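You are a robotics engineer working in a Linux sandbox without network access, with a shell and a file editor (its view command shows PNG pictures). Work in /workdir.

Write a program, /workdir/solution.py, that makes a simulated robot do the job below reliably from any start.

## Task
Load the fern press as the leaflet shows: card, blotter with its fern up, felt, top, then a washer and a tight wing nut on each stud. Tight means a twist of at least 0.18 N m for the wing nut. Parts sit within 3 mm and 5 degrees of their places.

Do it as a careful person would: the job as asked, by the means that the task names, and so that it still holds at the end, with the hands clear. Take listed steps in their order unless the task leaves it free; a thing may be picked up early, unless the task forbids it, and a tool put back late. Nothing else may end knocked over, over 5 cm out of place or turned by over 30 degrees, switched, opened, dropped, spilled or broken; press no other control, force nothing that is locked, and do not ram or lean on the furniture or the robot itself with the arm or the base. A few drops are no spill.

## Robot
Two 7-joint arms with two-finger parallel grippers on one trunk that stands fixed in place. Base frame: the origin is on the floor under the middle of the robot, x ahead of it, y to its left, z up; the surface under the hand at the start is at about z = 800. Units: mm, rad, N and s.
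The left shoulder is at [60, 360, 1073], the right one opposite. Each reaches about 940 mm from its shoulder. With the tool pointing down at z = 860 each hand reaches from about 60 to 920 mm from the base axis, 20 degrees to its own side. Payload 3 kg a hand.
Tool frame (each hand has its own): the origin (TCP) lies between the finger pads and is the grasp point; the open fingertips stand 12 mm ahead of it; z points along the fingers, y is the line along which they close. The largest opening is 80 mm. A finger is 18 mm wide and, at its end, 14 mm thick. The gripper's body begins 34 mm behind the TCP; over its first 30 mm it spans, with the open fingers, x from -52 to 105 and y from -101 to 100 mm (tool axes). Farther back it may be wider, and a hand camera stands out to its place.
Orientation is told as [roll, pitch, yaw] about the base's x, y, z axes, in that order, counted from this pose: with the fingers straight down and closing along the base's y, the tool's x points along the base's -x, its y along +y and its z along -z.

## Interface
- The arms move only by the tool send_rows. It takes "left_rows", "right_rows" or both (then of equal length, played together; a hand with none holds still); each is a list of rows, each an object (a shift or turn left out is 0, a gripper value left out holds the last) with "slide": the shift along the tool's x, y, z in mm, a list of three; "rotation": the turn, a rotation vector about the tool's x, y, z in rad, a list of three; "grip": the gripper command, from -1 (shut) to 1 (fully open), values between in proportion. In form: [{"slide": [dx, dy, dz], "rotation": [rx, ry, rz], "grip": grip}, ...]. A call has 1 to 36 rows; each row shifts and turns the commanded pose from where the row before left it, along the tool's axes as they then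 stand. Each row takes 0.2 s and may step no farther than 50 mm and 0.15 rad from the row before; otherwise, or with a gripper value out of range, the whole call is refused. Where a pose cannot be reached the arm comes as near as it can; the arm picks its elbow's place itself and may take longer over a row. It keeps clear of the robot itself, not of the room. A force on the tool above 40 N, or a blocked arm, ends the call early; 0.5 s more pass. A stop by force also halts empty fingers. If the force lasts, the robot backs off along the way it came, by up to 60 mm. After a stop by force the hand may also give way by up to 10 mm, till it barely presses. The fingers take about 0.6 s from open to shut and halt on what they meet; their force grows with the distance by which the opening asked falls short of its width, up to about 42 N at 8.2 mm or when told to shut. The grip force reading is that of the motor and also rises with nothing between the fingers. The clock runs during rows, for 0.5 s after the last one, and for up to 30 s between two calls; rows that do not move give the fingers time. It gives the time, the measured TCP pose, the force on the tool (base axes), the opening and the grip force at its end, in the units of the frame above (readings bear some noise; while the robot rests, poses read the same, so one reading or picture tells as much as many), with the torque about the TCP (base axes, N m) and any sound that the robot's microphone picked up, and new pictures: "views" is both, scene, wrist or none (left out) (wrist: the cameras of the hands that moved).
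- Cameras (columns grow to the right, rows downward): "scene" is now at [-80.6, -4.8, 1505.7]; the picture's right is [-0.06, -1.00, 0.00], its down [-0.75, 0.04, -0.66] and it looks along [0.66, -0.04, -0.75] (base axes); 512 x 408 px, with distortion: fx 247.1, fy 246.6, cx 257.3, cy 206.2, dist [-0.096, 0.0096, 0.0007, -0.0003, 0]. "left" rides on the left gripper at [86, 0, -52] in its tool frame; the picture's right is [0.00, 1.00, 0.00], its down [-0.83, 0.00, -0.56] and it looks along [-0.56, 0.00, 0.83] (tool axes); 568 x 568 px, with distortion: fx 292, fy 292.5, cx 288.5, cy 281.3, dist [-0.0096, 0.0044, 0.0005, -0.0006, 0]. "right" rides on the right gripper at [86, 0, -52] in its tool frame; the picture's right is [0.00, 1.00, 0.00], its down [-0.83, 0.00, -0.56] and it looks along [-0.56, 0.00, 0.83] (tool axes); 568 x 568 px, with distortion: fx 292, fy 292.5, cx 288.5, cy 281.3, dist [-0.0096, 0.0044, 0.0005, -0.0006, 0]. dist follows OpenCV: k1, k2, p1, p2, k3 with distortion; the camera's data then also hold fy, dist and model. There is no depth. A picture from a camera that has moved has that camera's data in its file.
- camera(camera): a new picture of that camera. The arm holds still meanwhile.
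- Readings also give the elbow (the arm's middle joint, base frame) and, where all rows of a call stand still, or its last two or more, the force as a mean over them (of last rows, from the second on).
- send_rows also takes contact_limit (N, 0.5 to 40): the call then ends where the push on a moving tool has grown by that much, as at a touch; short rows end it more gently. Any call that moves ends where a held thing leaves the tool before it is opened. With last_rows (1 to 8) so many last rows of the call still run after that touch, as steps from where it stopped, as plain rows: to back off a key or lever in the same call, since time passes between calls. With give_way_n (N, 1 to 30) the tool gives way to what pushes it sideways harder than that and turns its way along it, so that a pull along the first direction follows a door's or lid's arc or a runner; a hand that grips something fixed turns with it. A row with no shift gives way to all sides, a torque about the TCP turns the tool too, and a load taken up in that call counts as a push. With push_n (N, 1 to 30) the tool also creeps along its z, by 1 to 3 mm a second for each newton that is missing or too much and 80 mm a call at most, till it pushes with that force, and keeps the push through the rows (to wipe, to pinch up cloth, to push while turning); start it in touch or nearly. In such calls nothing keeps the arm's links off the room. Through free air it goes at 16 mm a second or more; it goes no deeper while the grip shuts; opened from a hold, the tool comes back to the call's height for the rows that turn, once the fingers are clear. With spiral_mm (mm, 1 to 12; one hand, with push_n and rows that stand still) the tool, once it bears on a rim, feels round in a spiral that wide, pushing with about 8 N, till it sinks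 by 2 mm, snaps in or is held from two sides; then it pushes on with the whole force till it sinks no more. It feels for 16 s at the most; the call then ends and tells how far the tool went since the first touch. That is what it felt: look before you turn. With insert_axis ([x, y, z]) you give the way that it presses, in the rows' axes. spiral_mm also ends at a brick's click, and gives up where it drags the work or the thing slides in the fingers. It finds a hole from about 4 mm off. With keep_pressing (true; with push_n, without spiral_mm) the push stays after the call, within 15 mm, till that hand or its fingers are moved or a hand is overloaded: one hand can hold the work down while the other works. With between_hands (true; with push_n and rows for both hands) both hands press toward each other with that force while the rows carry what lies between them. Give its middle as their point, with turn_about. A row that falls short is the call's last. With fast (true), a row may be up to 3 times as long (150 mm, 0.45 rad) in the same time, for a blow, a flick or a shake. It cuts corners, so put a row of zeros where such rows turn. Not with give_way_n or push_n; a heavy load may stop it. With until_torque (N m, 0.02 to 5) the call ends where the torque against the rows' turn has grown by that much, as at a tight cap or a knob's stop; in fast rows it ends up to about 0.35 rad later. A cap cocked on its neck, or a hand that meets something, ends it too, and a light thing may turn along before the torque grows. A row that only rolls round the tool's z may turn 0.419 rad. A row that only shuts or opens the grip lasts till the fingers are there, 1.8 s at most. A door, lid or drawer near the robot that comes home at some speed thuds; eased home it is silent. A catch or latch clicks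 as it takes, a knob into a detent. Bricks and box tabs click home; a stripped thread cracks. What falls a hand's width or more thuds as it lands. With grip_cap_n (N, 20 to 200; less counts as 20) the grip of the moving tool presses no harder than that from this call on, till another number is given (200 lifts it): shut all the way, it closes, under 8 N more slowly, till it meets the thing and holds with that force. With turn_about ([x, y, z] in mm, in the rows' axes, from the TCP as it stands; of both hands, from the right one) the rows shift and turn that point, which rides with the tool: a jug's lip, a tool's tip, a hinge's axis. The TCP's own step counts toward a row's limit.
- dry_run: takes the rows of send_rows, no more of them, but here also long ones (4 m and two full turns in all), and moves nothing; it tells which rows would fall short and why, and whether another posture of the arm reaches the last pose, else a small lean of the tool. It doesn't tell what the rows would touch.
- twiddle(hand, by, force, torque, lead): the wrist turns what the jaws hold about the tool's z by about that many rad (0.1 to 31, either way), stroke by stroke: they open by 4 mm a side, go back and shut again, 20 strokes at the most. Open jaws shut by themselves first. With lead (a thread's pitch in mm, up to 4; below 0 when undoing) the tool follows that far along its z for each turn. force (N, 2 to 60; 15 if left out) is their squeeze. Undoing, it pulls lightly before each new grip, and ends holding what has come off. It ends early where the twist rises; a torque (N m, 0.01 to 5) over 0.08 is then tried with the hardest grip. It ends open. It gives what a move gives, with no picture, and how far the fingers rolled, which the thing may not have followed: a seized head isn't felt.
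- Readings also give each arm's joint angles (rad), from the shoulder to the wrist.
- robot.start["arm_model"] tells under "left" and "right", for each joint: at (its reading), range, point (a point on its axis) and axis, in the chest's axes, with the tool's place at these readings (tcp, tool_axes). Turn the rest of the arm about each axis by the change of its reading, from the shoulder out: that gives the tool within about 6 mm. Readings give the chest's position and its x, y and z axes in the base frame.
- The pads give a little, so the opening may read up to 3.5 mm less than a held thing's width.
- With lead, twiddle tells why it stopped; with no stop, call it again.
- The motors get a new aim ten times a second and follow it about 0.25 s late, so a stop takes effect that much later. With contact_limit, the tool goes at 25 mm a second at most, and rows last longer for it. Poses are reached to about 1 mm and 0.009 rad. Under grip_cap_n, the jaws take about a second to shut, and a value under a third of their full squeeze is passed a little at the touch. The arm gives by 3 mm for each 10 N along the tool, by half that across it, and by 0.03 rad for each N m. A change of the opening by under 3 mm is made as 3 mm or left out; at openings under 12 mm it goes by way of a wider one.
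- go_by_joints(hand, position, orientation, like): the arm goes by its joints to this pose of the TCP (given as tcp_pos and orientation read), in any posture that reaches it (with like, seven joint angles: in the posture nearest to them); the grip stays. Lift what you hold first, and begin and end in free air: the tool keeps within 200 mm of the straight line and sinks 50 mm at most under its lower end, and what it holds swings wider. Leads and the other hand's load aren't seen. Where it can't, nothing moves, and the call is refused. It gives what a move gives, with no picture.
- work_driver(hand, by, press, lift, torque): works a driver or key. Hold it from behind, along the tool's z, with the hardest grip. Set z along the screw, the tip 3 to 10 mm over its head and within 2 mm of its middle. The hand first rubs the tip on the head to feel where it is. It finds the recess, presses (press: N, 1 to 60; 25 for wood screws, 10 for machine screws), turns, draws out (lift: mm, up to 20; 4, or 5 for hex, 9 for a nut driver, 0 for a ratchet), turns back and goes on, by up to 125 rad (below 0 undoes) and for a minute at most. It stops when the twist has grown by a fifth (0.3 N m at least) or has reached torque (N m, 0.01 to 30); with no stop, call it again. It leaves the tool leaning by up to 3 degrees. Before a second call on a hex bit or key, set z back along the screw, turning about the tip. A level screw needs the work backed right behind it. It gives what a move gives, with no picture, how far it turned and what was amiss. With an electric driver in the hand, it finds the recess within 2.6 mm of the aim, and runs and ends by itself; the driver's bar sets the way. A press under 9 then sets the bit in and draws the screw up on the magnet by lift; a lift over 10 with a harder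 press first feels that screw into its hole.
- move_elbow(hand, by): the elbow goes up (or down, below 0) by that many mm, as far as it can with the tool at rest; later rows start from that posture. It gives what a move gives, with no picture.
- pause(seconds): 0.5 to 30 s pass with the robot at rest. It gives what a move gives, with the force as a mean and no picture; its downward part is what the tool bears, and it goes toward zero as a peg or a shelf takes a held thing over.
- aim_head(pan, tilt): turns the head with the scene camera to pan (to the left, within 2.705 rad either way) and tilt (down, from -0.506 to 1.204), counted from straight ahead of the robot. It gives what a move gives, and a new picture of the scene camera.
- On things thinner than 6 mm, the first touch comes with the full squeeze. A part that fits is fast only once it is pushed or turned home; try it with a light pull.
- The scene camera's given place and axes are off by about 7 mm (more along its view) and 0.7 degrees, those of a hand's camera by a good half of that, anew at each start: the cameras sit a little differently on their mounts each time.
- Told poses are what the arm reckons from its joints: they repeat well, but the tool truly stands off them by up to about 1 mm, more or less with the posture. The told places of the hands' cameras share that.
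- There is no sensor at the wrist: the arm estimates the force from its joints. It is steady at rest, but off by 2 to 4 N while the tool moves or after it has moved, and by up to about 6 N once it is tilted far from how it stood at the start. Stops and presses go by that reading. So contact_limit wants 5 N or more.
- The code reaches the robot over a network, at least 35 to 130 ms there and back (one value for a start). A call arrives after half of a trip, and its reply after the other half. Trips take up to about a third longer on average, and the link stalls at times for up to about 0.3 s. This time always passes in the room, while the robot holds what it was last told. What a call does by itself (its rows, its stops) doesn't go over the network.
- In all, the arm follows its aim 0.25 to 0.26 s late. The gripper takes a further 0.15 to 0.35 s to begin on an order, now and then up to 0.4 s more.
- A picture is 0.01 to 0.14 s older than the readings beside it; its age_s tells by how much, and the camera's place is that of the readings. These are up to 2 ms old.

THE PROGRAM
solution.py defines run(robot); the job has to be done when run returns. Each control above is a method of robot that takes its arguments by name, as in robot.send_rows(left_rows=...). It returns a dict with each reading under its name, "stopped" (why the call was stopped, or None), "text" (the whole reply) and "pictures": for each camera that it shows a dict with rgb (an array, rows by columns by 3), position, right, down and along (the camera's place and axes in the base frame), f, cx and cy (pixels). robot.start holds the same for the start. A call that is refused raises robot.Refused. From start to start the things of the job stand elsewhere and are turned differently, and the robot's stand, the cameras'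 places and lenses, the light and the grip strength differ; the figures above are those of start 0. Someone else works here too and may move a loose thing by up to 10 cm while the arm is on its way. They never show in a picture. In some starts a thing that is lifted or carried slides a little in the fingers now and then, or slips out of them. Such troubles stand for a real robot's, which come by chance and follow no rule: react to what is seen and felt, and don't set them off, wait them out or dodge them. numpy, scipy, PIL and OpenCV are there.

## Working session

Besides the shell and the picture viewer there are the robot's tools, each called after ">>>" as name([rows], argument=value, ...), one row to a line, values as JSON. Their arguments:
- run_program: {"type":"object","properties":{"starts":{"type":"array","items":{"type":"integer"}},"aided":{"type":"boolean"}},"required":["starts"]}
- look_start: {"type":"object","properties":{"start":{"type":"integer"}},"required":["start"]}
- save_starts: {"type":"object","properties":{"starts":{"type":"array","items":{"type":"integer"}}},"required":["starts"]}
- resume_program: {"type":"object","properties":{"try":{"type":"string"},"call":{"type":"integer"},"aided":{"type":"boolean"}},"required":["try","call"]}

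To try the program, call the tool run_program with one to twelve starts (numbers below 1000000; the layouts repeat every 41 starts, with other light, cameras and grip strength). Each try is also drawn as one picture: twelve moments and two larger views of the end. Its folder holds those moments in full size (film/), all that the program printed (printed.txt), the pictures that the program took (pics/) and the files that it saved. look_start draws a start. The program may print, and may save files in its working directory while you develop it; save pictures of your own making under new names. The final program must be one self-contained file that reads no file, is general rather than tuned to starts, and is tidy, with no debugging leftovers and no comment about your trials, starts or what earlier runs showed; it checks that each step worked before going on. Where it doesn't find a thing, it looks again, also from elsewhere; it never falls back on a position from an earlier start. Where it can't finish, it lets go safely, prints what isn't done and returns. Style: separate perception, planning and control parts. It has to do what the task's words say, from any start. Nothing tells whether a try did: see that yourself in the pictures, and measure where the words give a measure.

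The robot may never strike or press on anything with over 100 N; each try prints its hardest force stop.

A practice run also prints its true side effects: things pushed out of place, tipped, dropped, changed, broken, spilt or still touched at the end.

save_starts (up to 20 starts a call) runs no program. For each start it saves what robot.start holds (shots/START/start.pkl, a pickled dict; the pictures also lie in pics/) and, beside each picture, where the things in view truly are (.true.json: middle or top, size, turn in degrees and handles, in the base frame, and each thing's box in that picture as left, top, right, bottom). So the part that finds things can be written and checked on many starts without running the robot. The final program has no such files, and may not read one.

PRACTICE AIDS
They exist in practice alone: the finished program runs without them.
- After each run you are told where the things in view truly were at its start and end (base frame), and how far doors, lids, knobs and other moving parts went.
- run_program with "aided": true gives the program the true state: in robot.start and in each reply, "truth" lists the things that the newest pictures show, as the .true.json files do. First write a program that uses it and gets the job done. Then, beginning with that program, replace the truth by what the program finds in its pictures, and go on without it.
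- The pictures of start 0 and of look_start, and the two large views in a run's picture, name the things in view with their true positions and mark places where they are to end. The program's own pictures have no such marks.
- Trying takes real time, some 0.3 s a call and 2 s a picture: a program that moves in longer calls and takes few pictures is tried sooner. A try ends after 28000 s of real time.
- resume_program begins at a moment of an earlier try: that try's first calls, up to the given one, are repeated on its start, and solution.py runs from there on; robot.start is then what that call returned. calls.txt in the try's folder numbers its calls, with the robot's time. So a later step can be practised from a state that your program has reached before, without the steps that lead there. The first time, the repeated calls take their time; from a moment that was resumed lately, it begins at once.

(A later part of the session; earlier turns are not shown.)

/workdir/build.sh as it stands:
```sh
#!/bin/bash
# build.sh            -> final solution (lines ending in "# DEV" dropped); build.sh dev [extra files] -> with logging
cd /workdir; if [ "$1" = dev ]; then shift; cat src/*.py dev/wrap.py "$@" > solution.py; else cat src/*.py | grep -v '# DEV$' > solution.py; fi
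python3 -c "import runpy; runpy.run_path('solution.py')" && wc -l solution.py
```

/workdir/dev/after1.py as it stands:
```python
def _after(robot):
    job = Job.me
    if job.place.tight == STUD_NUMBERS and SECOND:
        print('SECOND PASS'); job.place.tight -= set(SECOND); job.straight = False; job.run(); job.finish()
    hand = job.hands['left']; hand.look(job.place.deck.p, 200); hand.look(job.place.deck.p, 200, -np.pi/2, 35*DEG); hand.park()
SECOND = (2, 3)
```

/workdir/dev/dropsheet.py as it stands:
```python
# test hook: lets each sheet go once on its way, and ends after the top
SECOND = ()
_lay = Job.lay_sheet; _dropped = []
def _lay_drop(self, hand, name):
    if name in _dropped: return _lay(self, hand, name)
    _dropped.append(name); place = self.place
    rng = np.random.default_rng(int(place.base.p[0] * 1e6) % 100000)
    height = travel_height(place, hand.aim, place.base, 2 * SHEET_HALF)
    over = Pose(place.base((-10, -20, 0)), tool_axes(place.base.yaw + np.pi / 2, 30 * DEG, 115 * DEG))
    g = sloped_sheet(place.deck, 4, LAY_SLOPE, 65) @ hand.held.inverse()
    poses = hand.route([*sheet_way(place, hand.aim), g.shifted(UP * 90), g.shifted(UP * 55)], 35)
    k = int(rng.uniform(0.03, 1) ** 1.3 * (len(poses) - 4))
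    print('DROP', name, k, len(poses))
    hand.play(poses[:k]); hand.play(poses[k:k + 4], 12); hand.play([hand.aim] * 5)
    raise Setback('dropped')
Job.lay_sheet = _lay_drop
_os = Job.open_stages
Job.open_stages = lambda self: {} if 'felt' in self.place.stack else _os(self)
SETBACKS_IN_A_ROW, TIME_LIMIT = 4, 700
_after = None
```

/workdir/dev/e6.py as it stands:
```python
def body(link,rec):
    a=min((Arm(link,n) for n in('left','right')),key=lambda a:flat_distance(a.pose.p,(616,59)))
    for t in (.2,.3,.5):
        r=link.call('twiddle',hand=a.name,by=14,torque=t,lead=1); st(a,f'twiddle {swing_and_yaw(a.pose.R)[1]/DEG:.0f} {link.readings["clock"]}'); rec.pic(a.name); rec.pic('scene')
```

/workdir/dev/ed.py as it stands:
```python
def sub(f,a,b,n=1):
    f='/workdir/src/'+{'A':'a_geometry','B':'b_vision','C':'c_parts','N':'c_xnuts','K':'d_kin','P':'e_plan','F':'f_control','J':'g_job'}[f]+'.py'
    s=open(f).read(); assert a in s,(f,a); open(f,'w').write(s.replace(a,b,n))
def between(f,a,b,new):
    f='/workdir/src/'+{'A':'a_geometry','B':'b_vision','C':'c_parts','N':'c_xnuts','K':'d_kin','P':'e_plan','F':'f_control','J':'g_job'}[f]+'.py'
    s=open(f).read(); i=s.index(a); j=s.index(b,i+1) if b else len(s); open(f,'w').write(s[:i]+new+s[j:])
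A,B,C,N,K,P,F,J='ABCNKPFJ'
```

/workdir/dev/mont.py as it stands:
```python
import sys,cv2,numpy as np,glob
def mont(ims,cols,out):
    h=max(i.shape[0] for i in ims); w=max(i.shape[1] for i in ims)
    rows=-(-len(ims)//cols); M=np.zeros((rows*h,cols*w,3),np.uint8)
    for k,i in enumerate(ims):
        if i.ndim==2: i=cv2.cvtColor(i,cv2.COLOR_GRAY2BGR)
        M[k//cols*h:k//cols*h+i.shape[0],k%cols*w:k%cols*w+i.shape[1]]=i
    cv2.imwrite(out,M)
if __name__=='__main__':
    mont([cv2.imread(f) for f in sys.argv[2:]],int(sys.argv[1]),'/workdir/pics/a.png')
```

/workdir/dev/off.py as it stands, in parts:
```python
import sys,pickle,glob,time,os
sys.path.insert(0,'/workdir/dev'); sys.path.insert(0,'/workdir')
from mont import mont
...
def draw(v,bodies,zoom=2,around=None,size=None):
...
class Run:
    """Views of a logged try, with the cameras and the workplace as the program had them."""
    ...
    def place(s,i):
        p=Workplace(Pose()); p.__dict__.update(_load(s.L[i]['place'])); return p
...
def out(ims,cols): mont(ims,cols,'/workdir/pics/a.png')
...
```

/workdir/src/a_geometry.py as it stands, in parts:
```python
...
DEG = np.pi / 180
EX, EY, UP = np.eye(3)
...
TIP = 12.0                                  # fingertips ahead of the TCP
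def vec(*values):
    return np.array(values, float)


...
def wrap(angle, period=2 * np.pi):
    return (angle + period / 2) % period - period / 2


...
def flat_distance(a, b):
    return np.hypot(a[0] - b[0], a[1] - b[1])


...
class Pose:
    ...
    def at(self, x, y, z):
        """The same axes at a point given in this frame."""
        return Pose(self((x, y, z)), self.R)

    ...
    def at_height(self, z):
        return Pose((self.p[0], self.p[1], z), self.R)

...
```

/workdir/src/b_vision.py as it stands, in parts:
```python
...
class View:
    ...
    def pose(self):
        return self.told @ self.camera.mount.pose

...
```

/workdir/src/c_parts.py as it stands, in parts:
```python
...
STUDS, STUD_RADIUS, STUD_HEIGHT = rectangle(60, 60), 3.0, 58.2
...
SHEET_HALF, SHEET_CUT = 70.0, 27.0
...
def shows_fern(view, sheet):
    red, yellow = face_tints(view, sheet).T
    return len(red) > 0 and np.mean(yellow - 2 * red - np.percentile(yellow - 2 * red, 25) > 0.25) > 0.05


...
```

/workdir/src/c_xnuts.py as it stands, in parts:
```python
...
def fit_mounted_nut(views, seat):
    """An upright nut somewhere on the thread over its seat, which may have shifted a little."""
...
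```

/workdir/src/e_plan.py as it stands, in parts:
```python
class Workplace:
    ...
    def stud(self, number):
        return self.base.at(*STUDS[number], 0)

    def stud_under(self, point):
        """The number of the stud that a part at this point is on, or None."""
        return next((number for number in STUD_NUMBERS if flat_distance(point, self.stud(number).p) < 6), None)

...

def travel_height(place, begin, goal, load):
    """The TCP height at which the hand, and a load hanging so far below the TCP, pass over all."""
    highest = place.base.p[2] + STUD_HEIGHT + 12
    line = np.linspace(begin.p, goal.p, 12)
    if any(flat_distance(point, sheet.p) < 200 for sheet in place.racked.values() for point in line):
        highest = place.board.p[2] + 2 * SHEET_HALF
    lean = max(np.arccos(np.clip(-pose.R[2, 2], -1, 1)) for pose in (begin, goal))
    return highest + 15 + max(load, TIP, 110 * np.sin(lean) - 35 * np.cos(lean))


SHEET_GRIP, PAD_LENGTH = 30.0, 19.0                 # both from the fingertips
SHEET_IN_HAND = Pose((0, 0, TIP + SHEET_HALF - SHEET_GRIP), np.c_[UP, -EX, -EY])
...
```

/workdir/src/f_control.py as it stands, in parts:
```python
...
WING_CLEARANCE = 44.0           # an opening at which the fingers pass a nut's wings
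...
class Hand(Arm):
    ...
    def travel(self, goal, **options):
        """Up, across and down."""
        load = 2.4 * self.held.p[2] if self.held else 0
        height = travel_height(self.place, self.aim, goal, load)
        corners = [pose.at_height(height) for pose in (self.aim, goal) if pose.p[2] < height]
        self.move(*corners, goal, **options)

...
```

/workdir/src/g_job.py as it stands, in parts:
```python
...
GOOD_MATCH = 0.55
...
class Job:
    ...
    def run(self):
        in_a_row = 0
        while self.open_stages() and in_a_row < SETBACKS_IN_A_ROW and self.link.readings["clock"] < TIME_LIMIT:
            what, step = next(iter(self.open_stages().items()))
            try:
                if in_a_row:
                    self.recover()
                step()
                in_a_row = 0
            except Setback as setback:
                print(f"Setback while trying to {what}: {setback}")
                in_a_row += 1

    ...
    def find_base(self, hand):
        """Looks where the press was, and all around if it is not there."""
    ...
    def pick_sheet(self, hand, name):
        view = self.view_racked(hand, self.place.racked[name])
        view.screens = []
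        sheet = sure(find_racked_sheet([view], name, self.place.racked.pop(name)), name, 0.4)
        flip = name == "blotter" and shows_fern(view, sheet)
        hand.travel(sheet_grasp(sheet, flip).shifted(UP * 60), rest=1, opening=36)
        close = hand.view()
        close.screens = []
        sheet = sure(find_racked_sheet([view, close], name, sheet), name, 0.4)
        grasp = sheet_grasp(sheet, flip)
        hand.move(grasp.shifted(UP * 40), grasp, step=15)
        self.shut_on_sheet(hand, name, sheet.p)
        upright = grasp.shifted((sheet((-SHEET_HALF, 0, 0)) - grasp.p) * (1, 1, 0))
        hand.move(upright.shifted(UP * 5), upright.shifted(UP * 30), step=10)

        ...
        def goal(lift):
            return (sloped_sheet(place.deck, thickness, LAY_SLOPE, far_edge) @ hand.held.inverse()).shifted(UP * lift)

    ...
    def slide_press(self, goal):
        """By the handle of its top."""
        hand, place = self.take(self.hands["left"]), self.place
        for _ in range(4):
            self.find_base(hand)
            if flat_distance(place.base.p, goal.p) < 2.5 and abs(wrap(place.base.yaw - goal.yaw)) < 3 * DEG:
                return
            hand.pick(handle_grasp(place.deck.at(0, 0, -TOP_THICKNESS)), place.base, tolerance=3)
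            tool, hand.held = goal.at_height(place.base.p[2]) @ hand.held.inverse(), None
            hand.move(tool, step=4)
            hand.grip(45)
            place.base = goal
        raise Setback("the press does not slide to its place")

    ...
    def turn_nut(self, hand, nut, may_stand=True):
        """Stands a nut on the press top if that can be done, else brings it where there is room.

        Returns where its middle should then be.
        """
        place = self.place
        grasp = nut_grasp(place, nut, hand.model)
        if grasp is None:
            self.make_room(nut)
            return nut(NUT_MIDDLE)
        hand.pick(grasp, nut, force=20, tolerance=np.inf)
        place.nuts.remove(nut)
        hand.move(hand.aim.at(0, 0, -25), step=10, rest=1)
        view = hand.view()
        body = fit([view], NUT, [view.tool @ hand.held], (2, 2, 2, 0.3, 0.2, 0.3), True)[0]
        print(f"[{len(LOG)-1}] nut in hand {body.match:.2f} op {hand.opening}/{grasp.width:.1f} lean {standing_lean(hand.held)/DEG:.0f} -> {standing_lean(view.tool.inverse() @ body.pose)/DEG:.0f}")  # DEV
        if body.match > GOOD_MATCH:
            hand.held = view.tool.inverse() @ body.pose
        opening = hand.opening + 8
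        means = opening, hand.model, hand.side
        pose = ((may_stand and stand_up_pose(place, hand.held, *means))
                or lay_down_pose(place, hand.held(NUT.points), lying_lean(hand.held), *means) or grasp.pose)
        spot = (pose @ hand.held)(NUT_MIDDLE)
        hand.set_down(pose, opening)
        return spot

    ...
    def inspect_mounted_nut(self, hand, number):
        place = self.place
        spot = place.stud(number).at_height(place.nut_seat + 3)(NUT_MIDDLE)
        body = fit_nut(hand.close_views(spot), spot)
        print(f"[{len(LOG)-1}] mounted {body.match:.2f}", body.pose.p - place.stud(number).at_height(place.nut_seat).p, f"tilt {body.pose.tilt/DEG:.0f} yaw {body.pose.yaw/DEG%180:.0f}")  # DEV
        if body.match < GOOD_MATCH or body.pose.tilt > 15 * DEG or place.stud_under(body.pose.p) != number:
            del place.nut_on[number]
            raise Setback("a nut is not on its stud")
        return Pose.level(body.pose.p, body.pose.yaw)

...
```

```bash
cd /workdir && grep -m1 -A26 "mounted" runs/032_start1001/out.txt | sed -E 's/ r[0-9]+ / /; s/ +/ /g; s/; the comm.*//' | cut -c1-120; cat > dev/n7.py <<'EOF'
from off import *
ims=[]
for n,ii in (('032_start1001',(121,136)),('032_start1008',(175,))):
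  r=Run(n)
  for i in ii:
    vs=[r[i],r[i-1],r[i-2]]; pl=r.place(i)
    k=min(range(4),key=lambda k: flat_distance(pl.stud(k).p,vs[0].tool.p)); seat=pl.stud(k).at_height(pl.nut_seat)
    b=fit_mounted_nut(vs,seat.at(0,0,-2.5)); print(b.match,b.pose.p,seat.p)
    ims+=[draw(v,[b],4,seat.p+UP*6,(340,300)) for v in vs]
out(ims,3)
EOF
python3 dev/n7.py
```

```text
830s #502 [121] mounted 0.87 [0.5 0.1 5.1] tilt 0 yaw 91
840s #508 stroke 90/90 op 13.2 [-0.8 0.4 13.1] [-4.8 2.5 -1.5] T -0.09
850s #514 stroke 180/180 op 13.2 [ 0.2 0.3 12.7] [ 0. 2. -0.2] T -0.12
861s #520 stroke 180/180 op 13.2 [ 0.6 0.5 12.9] [ 2.1 -0.8 4. ] T -0.15
872s #526 stroke 180/180 op 13.2 [ 0.7 -0. 13.5] [1.1 0.8 3.6] T -0.31
880s #530 stroke 180/180 op 13.2 [ 0.9 0.5 11.3] [3.2 4.3 0.4] T -0.1
891s #536 stroke 179/179 op 13.2 [-0.3 0.6 13.2] [1.3 0.2 1.4] T -0.22
901s #542 stroke 180/180 op 13.2 [-0.1 0.1 12.8] [-3.6 5.1 -1.6] T -0.03
912s #548 stroke 180/180 op 13.2 [-0.1 0.2 13. ] [2.1 1.2 3.2] T -0.36
922s #553 stroke 180/180 op 13.2 [ 0.1 -0. 12.3] [0.5 1.3 2.6] T 0.03
932s #558 stroke 181/180 op 12.6 [-0.9 -0. 11.3] [-1.8 4.2 0.3] T -0.12
947s #564 stroke 179/179 op 12.3 [ 0.1 -0.1 12.7] [-3.8 0.7 -0.8] T -0.19
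960s #569 stroke 180/180 op 12.6 [ 0.8 -0.3 11.7] [3.7 3.8 0.2] T -0.11
972s #575 stroke 180/180 op 12.3 [ 0.7 -0.3 12.6] [ 0. 0.9 -0.1] T -0.05
987s #581 stroke 180/180 op 12.3 [ 0.1 -0.2 12.6] [ 0. 0.2 -0.4] T -0.21
999s #586 stroke 180/180 op 12.3 [-0. -0. 11.7] [ 1.2 1.3 -1.2] T -0.03
1011s #591 stroke 180/180 op 12.3 [-0.2 -0.3 12.3] [0.8 1.9 0.4] T -0.16
1022s #596 !! screw_stroke<tighten ['stopped in row 18 (left hand): the torque grew by the amount asked
1022s #596 stroke 138/180 op 12.9 [ 0.2 -0.3 12.3] [2.7 1.4 0.1] T 0.45
1027s #600 !! screw_stroke<tighten ['stopped in row 4 (left hand): the torque grew by the amount asked
1027s #600 stroke 7/51 op 12.6 [-0.5 -0. 13.7] [ 0.7 1.4 -0.7] T 0.08
1028s #601 hold [-0.2 0.9 -0.9] [ 1.3 0.8 14.1]
1031s #602 hold [-0.2 0.9 -0.9] [ 1.3 0.7 14. ]
1038s #608 [124] mounted 0.90 [-0.2 -0.6 5.5] tilt 0 yaw 90
1047s #613 stroke 89/89 op 13.2 [ 0.9 -0.1 13.1] [0.5 0.9 3. ] T -0.18
1056s #618 stroke 180/180 op 13.2 [ 0.6 0. 13.1] [3.2 2.2 0.4] T 0.04
1064s #622 stroke 179/179 op 13.2 [ 0.2 -0.1 12.8] [-0.2 2.5 1.1] T -0.09
0.9222614840989399 [685.51 111.4  858.35] [685.17 111.25 853.16]
0.8936170212765957 [686.77 110.09 850.54] [685.8  110.05 853.16]
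0.5225563909774437 [562.79  56.87 851.57] [565.81  59.67 854.31]
```

View /workdir/pics/a.png

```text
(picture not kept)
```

```bash
cd /workdir && cp bak/src_032/c_xnuts.py src/c_xnuts.py && python3 - <<'EOF'
import sys; sys.path.insert(0,'/workdir/dev')
from ed import *
if 'def travel_heights' not in open('/workdir/src/e_plan.py').read():
  sub(J,"body.pose.tilt > 15 * DEG or place.stud_under(body.pose.p) != number:","body.pose.tilt > 15 * DEG or flat_distance(body.pose.p, spot) > 14:")
  sub(J,'flip = name == "blotter" and shows_fern(view, sheet)','flip = name != "blotter" or shows_fern(view, sheet)')
  sub(J,"        opening = hand.opening + 8\n","        opening = hand.opening + 8 if body.match > GOOD_MATCH else WING_CLEARANCE\n")
  sub(J,"except Setback as setback:","except (Setback, ValueError, cv2.error) as setback:        # the last two from a fit gone astray")
  between(P,"def travel_height(","SHEET_GRIP, PAD_LENGTH",'''def travel_heights(place, begin, goal, load):
    """The TCP heights, at both ends of a way, at which the hand and a load hanging so far below pass over all."""
    highest = place.base.p[2] + STUD_HEIGHT + 12
    line = np.linspace(begin.p, goal.p, 12)
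    if any(flat_distance(point, sheet.p) < 200 for sheet in place.racked.values() for point in line):
        highest = place.board.p[2] + 2 * SHEET_HALF
    leans = np.pi - vec(begin.tilt, goal.tilt)
    return highest + 15 + np.maximum(max(load, TIP), 110 * np.sin(leans) - 35 * np.cos(leans))


''')
  sub(F,'''        height = travel_height(self.place, self.aim, goal, load)
        corners = [pose.at_height(height) for pose in (self.aim, goal) if pose.p[2] < height]
''','''        heights = travel_heights(self.place, self.aim, goal, load)
        corners = [pose.at_height(height) for pose, height in zip((self.aim, goal), heights) if pose.p[2] < height]
''')
EOF
sed -i '/travel_height(place, hand.aim/d' dev/dropsheet.py; grep -n -A12 "def travel_heights" src/e_plan.py | tail -5; cat dev/notight.py; grep -h "hold \[" runs/032_start1008/out.txt | sed -E 's/.*hold//; s/ +/ /g' | tr '\n' ';'; for s in runs/032_*; do echo; echo -n "${s: -4}: "; sed -n '/ hold /,/SECOND/p' $s/out.txt | grep "press base" | sed -E 's/.*base //; s/ +/ /g; s/ tilt.*//' | tr '\n' ';'; done
```

```text
181-
182-
183-SHEET_GRIP, PAD_LENGTH = 30.0, 19.0                 # both from the fingertips
184-SHEET_IN_HAND = Pose((0, 0, TIP + SHEET_HALF - SHEET_GRIP), np.c_[UP, -EX, -EY])
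185-LAY_SLOPE, RELEASE_SLOPE = 33 * DEG, 47 * DEG       # the flattest at which the hand clears the mat
SECOND = ()
def _no_tight(self): self.place.tight = set(STUD_NUMBERS)
Job.tighten_side = _no_tight
 [ 1.6 0.9 -2.1] [-1.4 -1.1 13.4]; [ 1.5 0.8 -1.7] [-1.4 -0.3 14.4]; [ 1.5 0.8 -1.7] [-0.5 0.1 15.9]; [ 1.3 1.4 -2. ] [-1.3 0.3 13.9]; [-0.3 -1.4 -3.7] [ 0.3 -0.7 13.4]; [ 0.4 -2.1 -3.6] [-1. -0.6 14.4]; [ 0.4 -2.1 -3.6] [-1. -0.7 14.3]; [-0.5 -1.7 -3.7] [-0.6 -1.4 14. ]; [ 1.5 0.1 -3.5] [-1.8 0.6 15.5]; [ 1.6 0.9 -3.4] [-1.1 0.7 13.9]; [ 1.6 0.9 -3.4] [-1.1 0.8 13.9]; [ 0.9 -0.4 -3.4] [-0.1 -0.4 14. ]; [ 0.6 0.1 -3.4] [-0.8 0.2 13.1];
1000: 0.70 [573.2 49.2 809.7] yaw -2.2;0.77 [571.6 49.3 809.8] yaw -3.7;0.80 [574.1 49.1 810. ] yaw -0.5;0.84 [571.7 47.3 809.9] yaw -3.7;0.79 [574.1 49.3 810. ] yaw -0.0;
1001: 0.74 [625.5 50.4 809.2] yaw 0.3;0.73 [625.2 50.8 809. ] yaw -0.3;0.82 [625.1 51.6 809. ] yaw -0.5;
1002: 0.82 [ 524.4 -149.6 810.9] yaw -2.8;0.43 [ 526.7 -145.5 810.4] yaw -5.8;0.81 [ 528.5 -146. 810.5] yaw -10.3;0.84 [ 528.7 -146.5 810.6] yaw -10.5;0.79 [ 524. -148.4 810.6] yaw -0.2;0.81 [ 524.1 -147.7 810.4] yaw -1.5;
1003: 0.70 [624.6 -49.7 810. ] yaw -1.7;0.71 [623.6 -47.9 810.4] yaw -2.8;0.69 [623.6 -48. 810.5] yaw -3.8;0.76 [624.7 -51. 810.4] yaw -0.3;
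1004: 
1005: 0.81 [625. -0. 809.9] yaw -1.6;0.81 [624.4 0.1 809.9] yaw -2.8;0.85 [624.8 -0.5 809.9] yaw -4.2;0.80 [625. -0.5 809.8] yaw -0.2;
1006: 0.81 [522.2 -48.9 809.7] yaw -0.7;0.85 [521.5 -47.9 809.6] yaw -1.7;0.83 [525.2 -48.7 809. ] yaw 0.1;0.85 [525.6 -48.9 809.4] yaw -0.4;
1007: 0.77 [ 624. -101.2 810.1] yaw -3.2;0.82 [622.2 -99.6 809.7] yaw -5.1;0.79 [624.8 -98.6 809.9] yaw -0.1;0.85 [625.9 -97.7 809.9] yaw -2.2;
1008: 0.77 [625.5 -1.1 810.3] yaw -1.1;0.74 [626.2 -1.2 810. ] yaw -4.4;0.76 [625.3 -0. 809.9] yaw 0.3;0.73 [624.7 -0.6 810.2] yaw 1.5;0.71 [624.6 -0.4 810.3] yaw 1.2;0.73 [624.7 -0.3 810. ] yaw 0.9;
1009: 0.73 [675.3 0.4 810.8] yaw -1.2;0.53 [675.6 -2.1 810.1] yaw -4.3;0.73 [675.7 -2.4 811.1] yaw -5.9;0.74 [678.3 -0.4 810.8] yaw -7.8;0.76 [674.9 1.2 810.7] yaw 0.1;0.75 [675.8 1.7 810.4] yaw -1.1;
1021: 0.79 [ 473.2 -149.9 810.2] yaw -0.4;0.84 [ 473.4 -148.9 809.4] yaw -0.5;0.77 [ 473.2 -149.1 809.6] yaw -0.9;
1027: 0.75 [473.5 -99.9 809.9] yaw -0.1;0.78 [473.5 -99.6 809.9] yaw -0.6;0.78 [472.8 -98.7 809.9] yaw -2.0;0.73 [ 474.4 -101.1 809.8] yaw 0.1;
```

```bash
cd /workdir && python3 - <<'EOF'
import sys,re,glob; sys.path.insert(0,'/workdir/dev')
from ed import *
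if 'for play in' not in open('/workdir/src/g_job.py').read():
  sub(J,'''        for _ in range(4):
            self.find_base(hand)
            if flat_distance(place.base.p, goal.p) < 2.5 and abs(wrap(place.base.yaw - goal.yaw)) < 3 * DEG:''',
'''        for play in (1.5, 2, 2.5, 3):
            self.find_base(hand)
            if flat_distance(place.base.p, goal.p) < play and abs(wrap(place.base.yaw - goal.yaw)) < play * DEG:''')
for d in sorted(glob.glob('runs/032_*')):
    t=open(d+'/out.txt').read().split('SECOND')[0]; o=d[-4:]
    for part in t.split('mounted')[1:]:
        s=[int(x) for x in re.findall(r'stroke (-?\d+)/',part)]
        o+=f' | {sum(s)/360:.1f} turns, {part.count("torque grew")} stops {s[-3:]}'
    print(o)
EOF
./build.sh dev dev/after1.py dev/notight.py; rm -rf bak/src_033; cp -r src bak/src_033
```

```text
1000 | 7.9 turns, 2 stops [180, 10, 7] | 8.2 turns, 5 stops [180, 92, 8] | 7.9 turns, 2 stops [180, 36, 7] | 8.2 turns, 2 stops [180, 2, 2]
1001 | 8.2 turns, 2 stops [180, 138, 7] | 8.3 turns, 3 stops [180, 159, 9] | 7.9 turns, 3 stops [180, 39, 9] | 8.4 turns, 2 stops [180, 48, 8]
1002 | 8.0 turns, 3 stops [180, 67, 4] | 8.2 turns, 3 stops [180, 163, 4] | 8.0 turns, 3 stops [116, 64, 7] | 8.4 turns, 2 stops [180, 44, 9]
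1003 | 8.0 turns, 2 stops [180, 79, 5] | 8.3 turns, 3 stops [31, 5, 4] | 8.1 turns, 2 stops [180, 99, 9] | 8.3 turns, 2 stops [180, 27, 8]
1004
1005 | 8.0 turns, 2 stops [180, 97, 8] | 8.3 turns, 2 stops [180, 16, 6] | 8.1 turns, 2 stops [180, 128, 8] | 8.4 turns, 2 stops [180, 57, 14]
1006 | 7.9 turns, 2 stops [180, 42, 8] | 8.3 turns, 2 stops [180, 9, 9] | 8.0 turns, 2 stops [180, 86, 7] | 8.2 turns, 2 stops [180, 156, 9]
1007 | 7.9 turns, 2 stops [180, 42, 9] | 8.2 turns, 2 stops [180, 136, 7] | 7.9 turns, 3 stops [198, 32, 6] | 8.2 turns, 2 stops [180, 154, 10]
1008 | 8.1 turns, 2 stops [180, 100, 9] | 8.4 turns, 4 stops [180, 7, 5] | 7.9 turns, 2 stops [180, 64, 7] | 8.3 turns, 2 stops [180, 22, 10]
1009 | 7.8 turns, 2 stops [180, 26, 8] | 8.3 turns, 2 stops [180, 6, 5] | 7.9 turns, 2 stops [180, 44, 8] | 0.0 turns, 0 stops [] | 8.1 turns, 2 stops [180, 104, 9]
1021 | 8.1 turns, 2 stops [180, 126, 9] | 8.5 turns, 2 stops [180, 76, 7] | 8.2 turns, 2 stops [180, 145, 9] | 8.4 turns, 2 stops [180, 57, 8]
1027 | 7.9 turns, 2 stops [180, 42, 9] | 8.1 turns, 2 stops [180, 116, 8] | 8.0 turns, 2 stops [180, 79, 10] | 8.4 turns, 2 stops [179, 39, 8]
2367 solution.py
```

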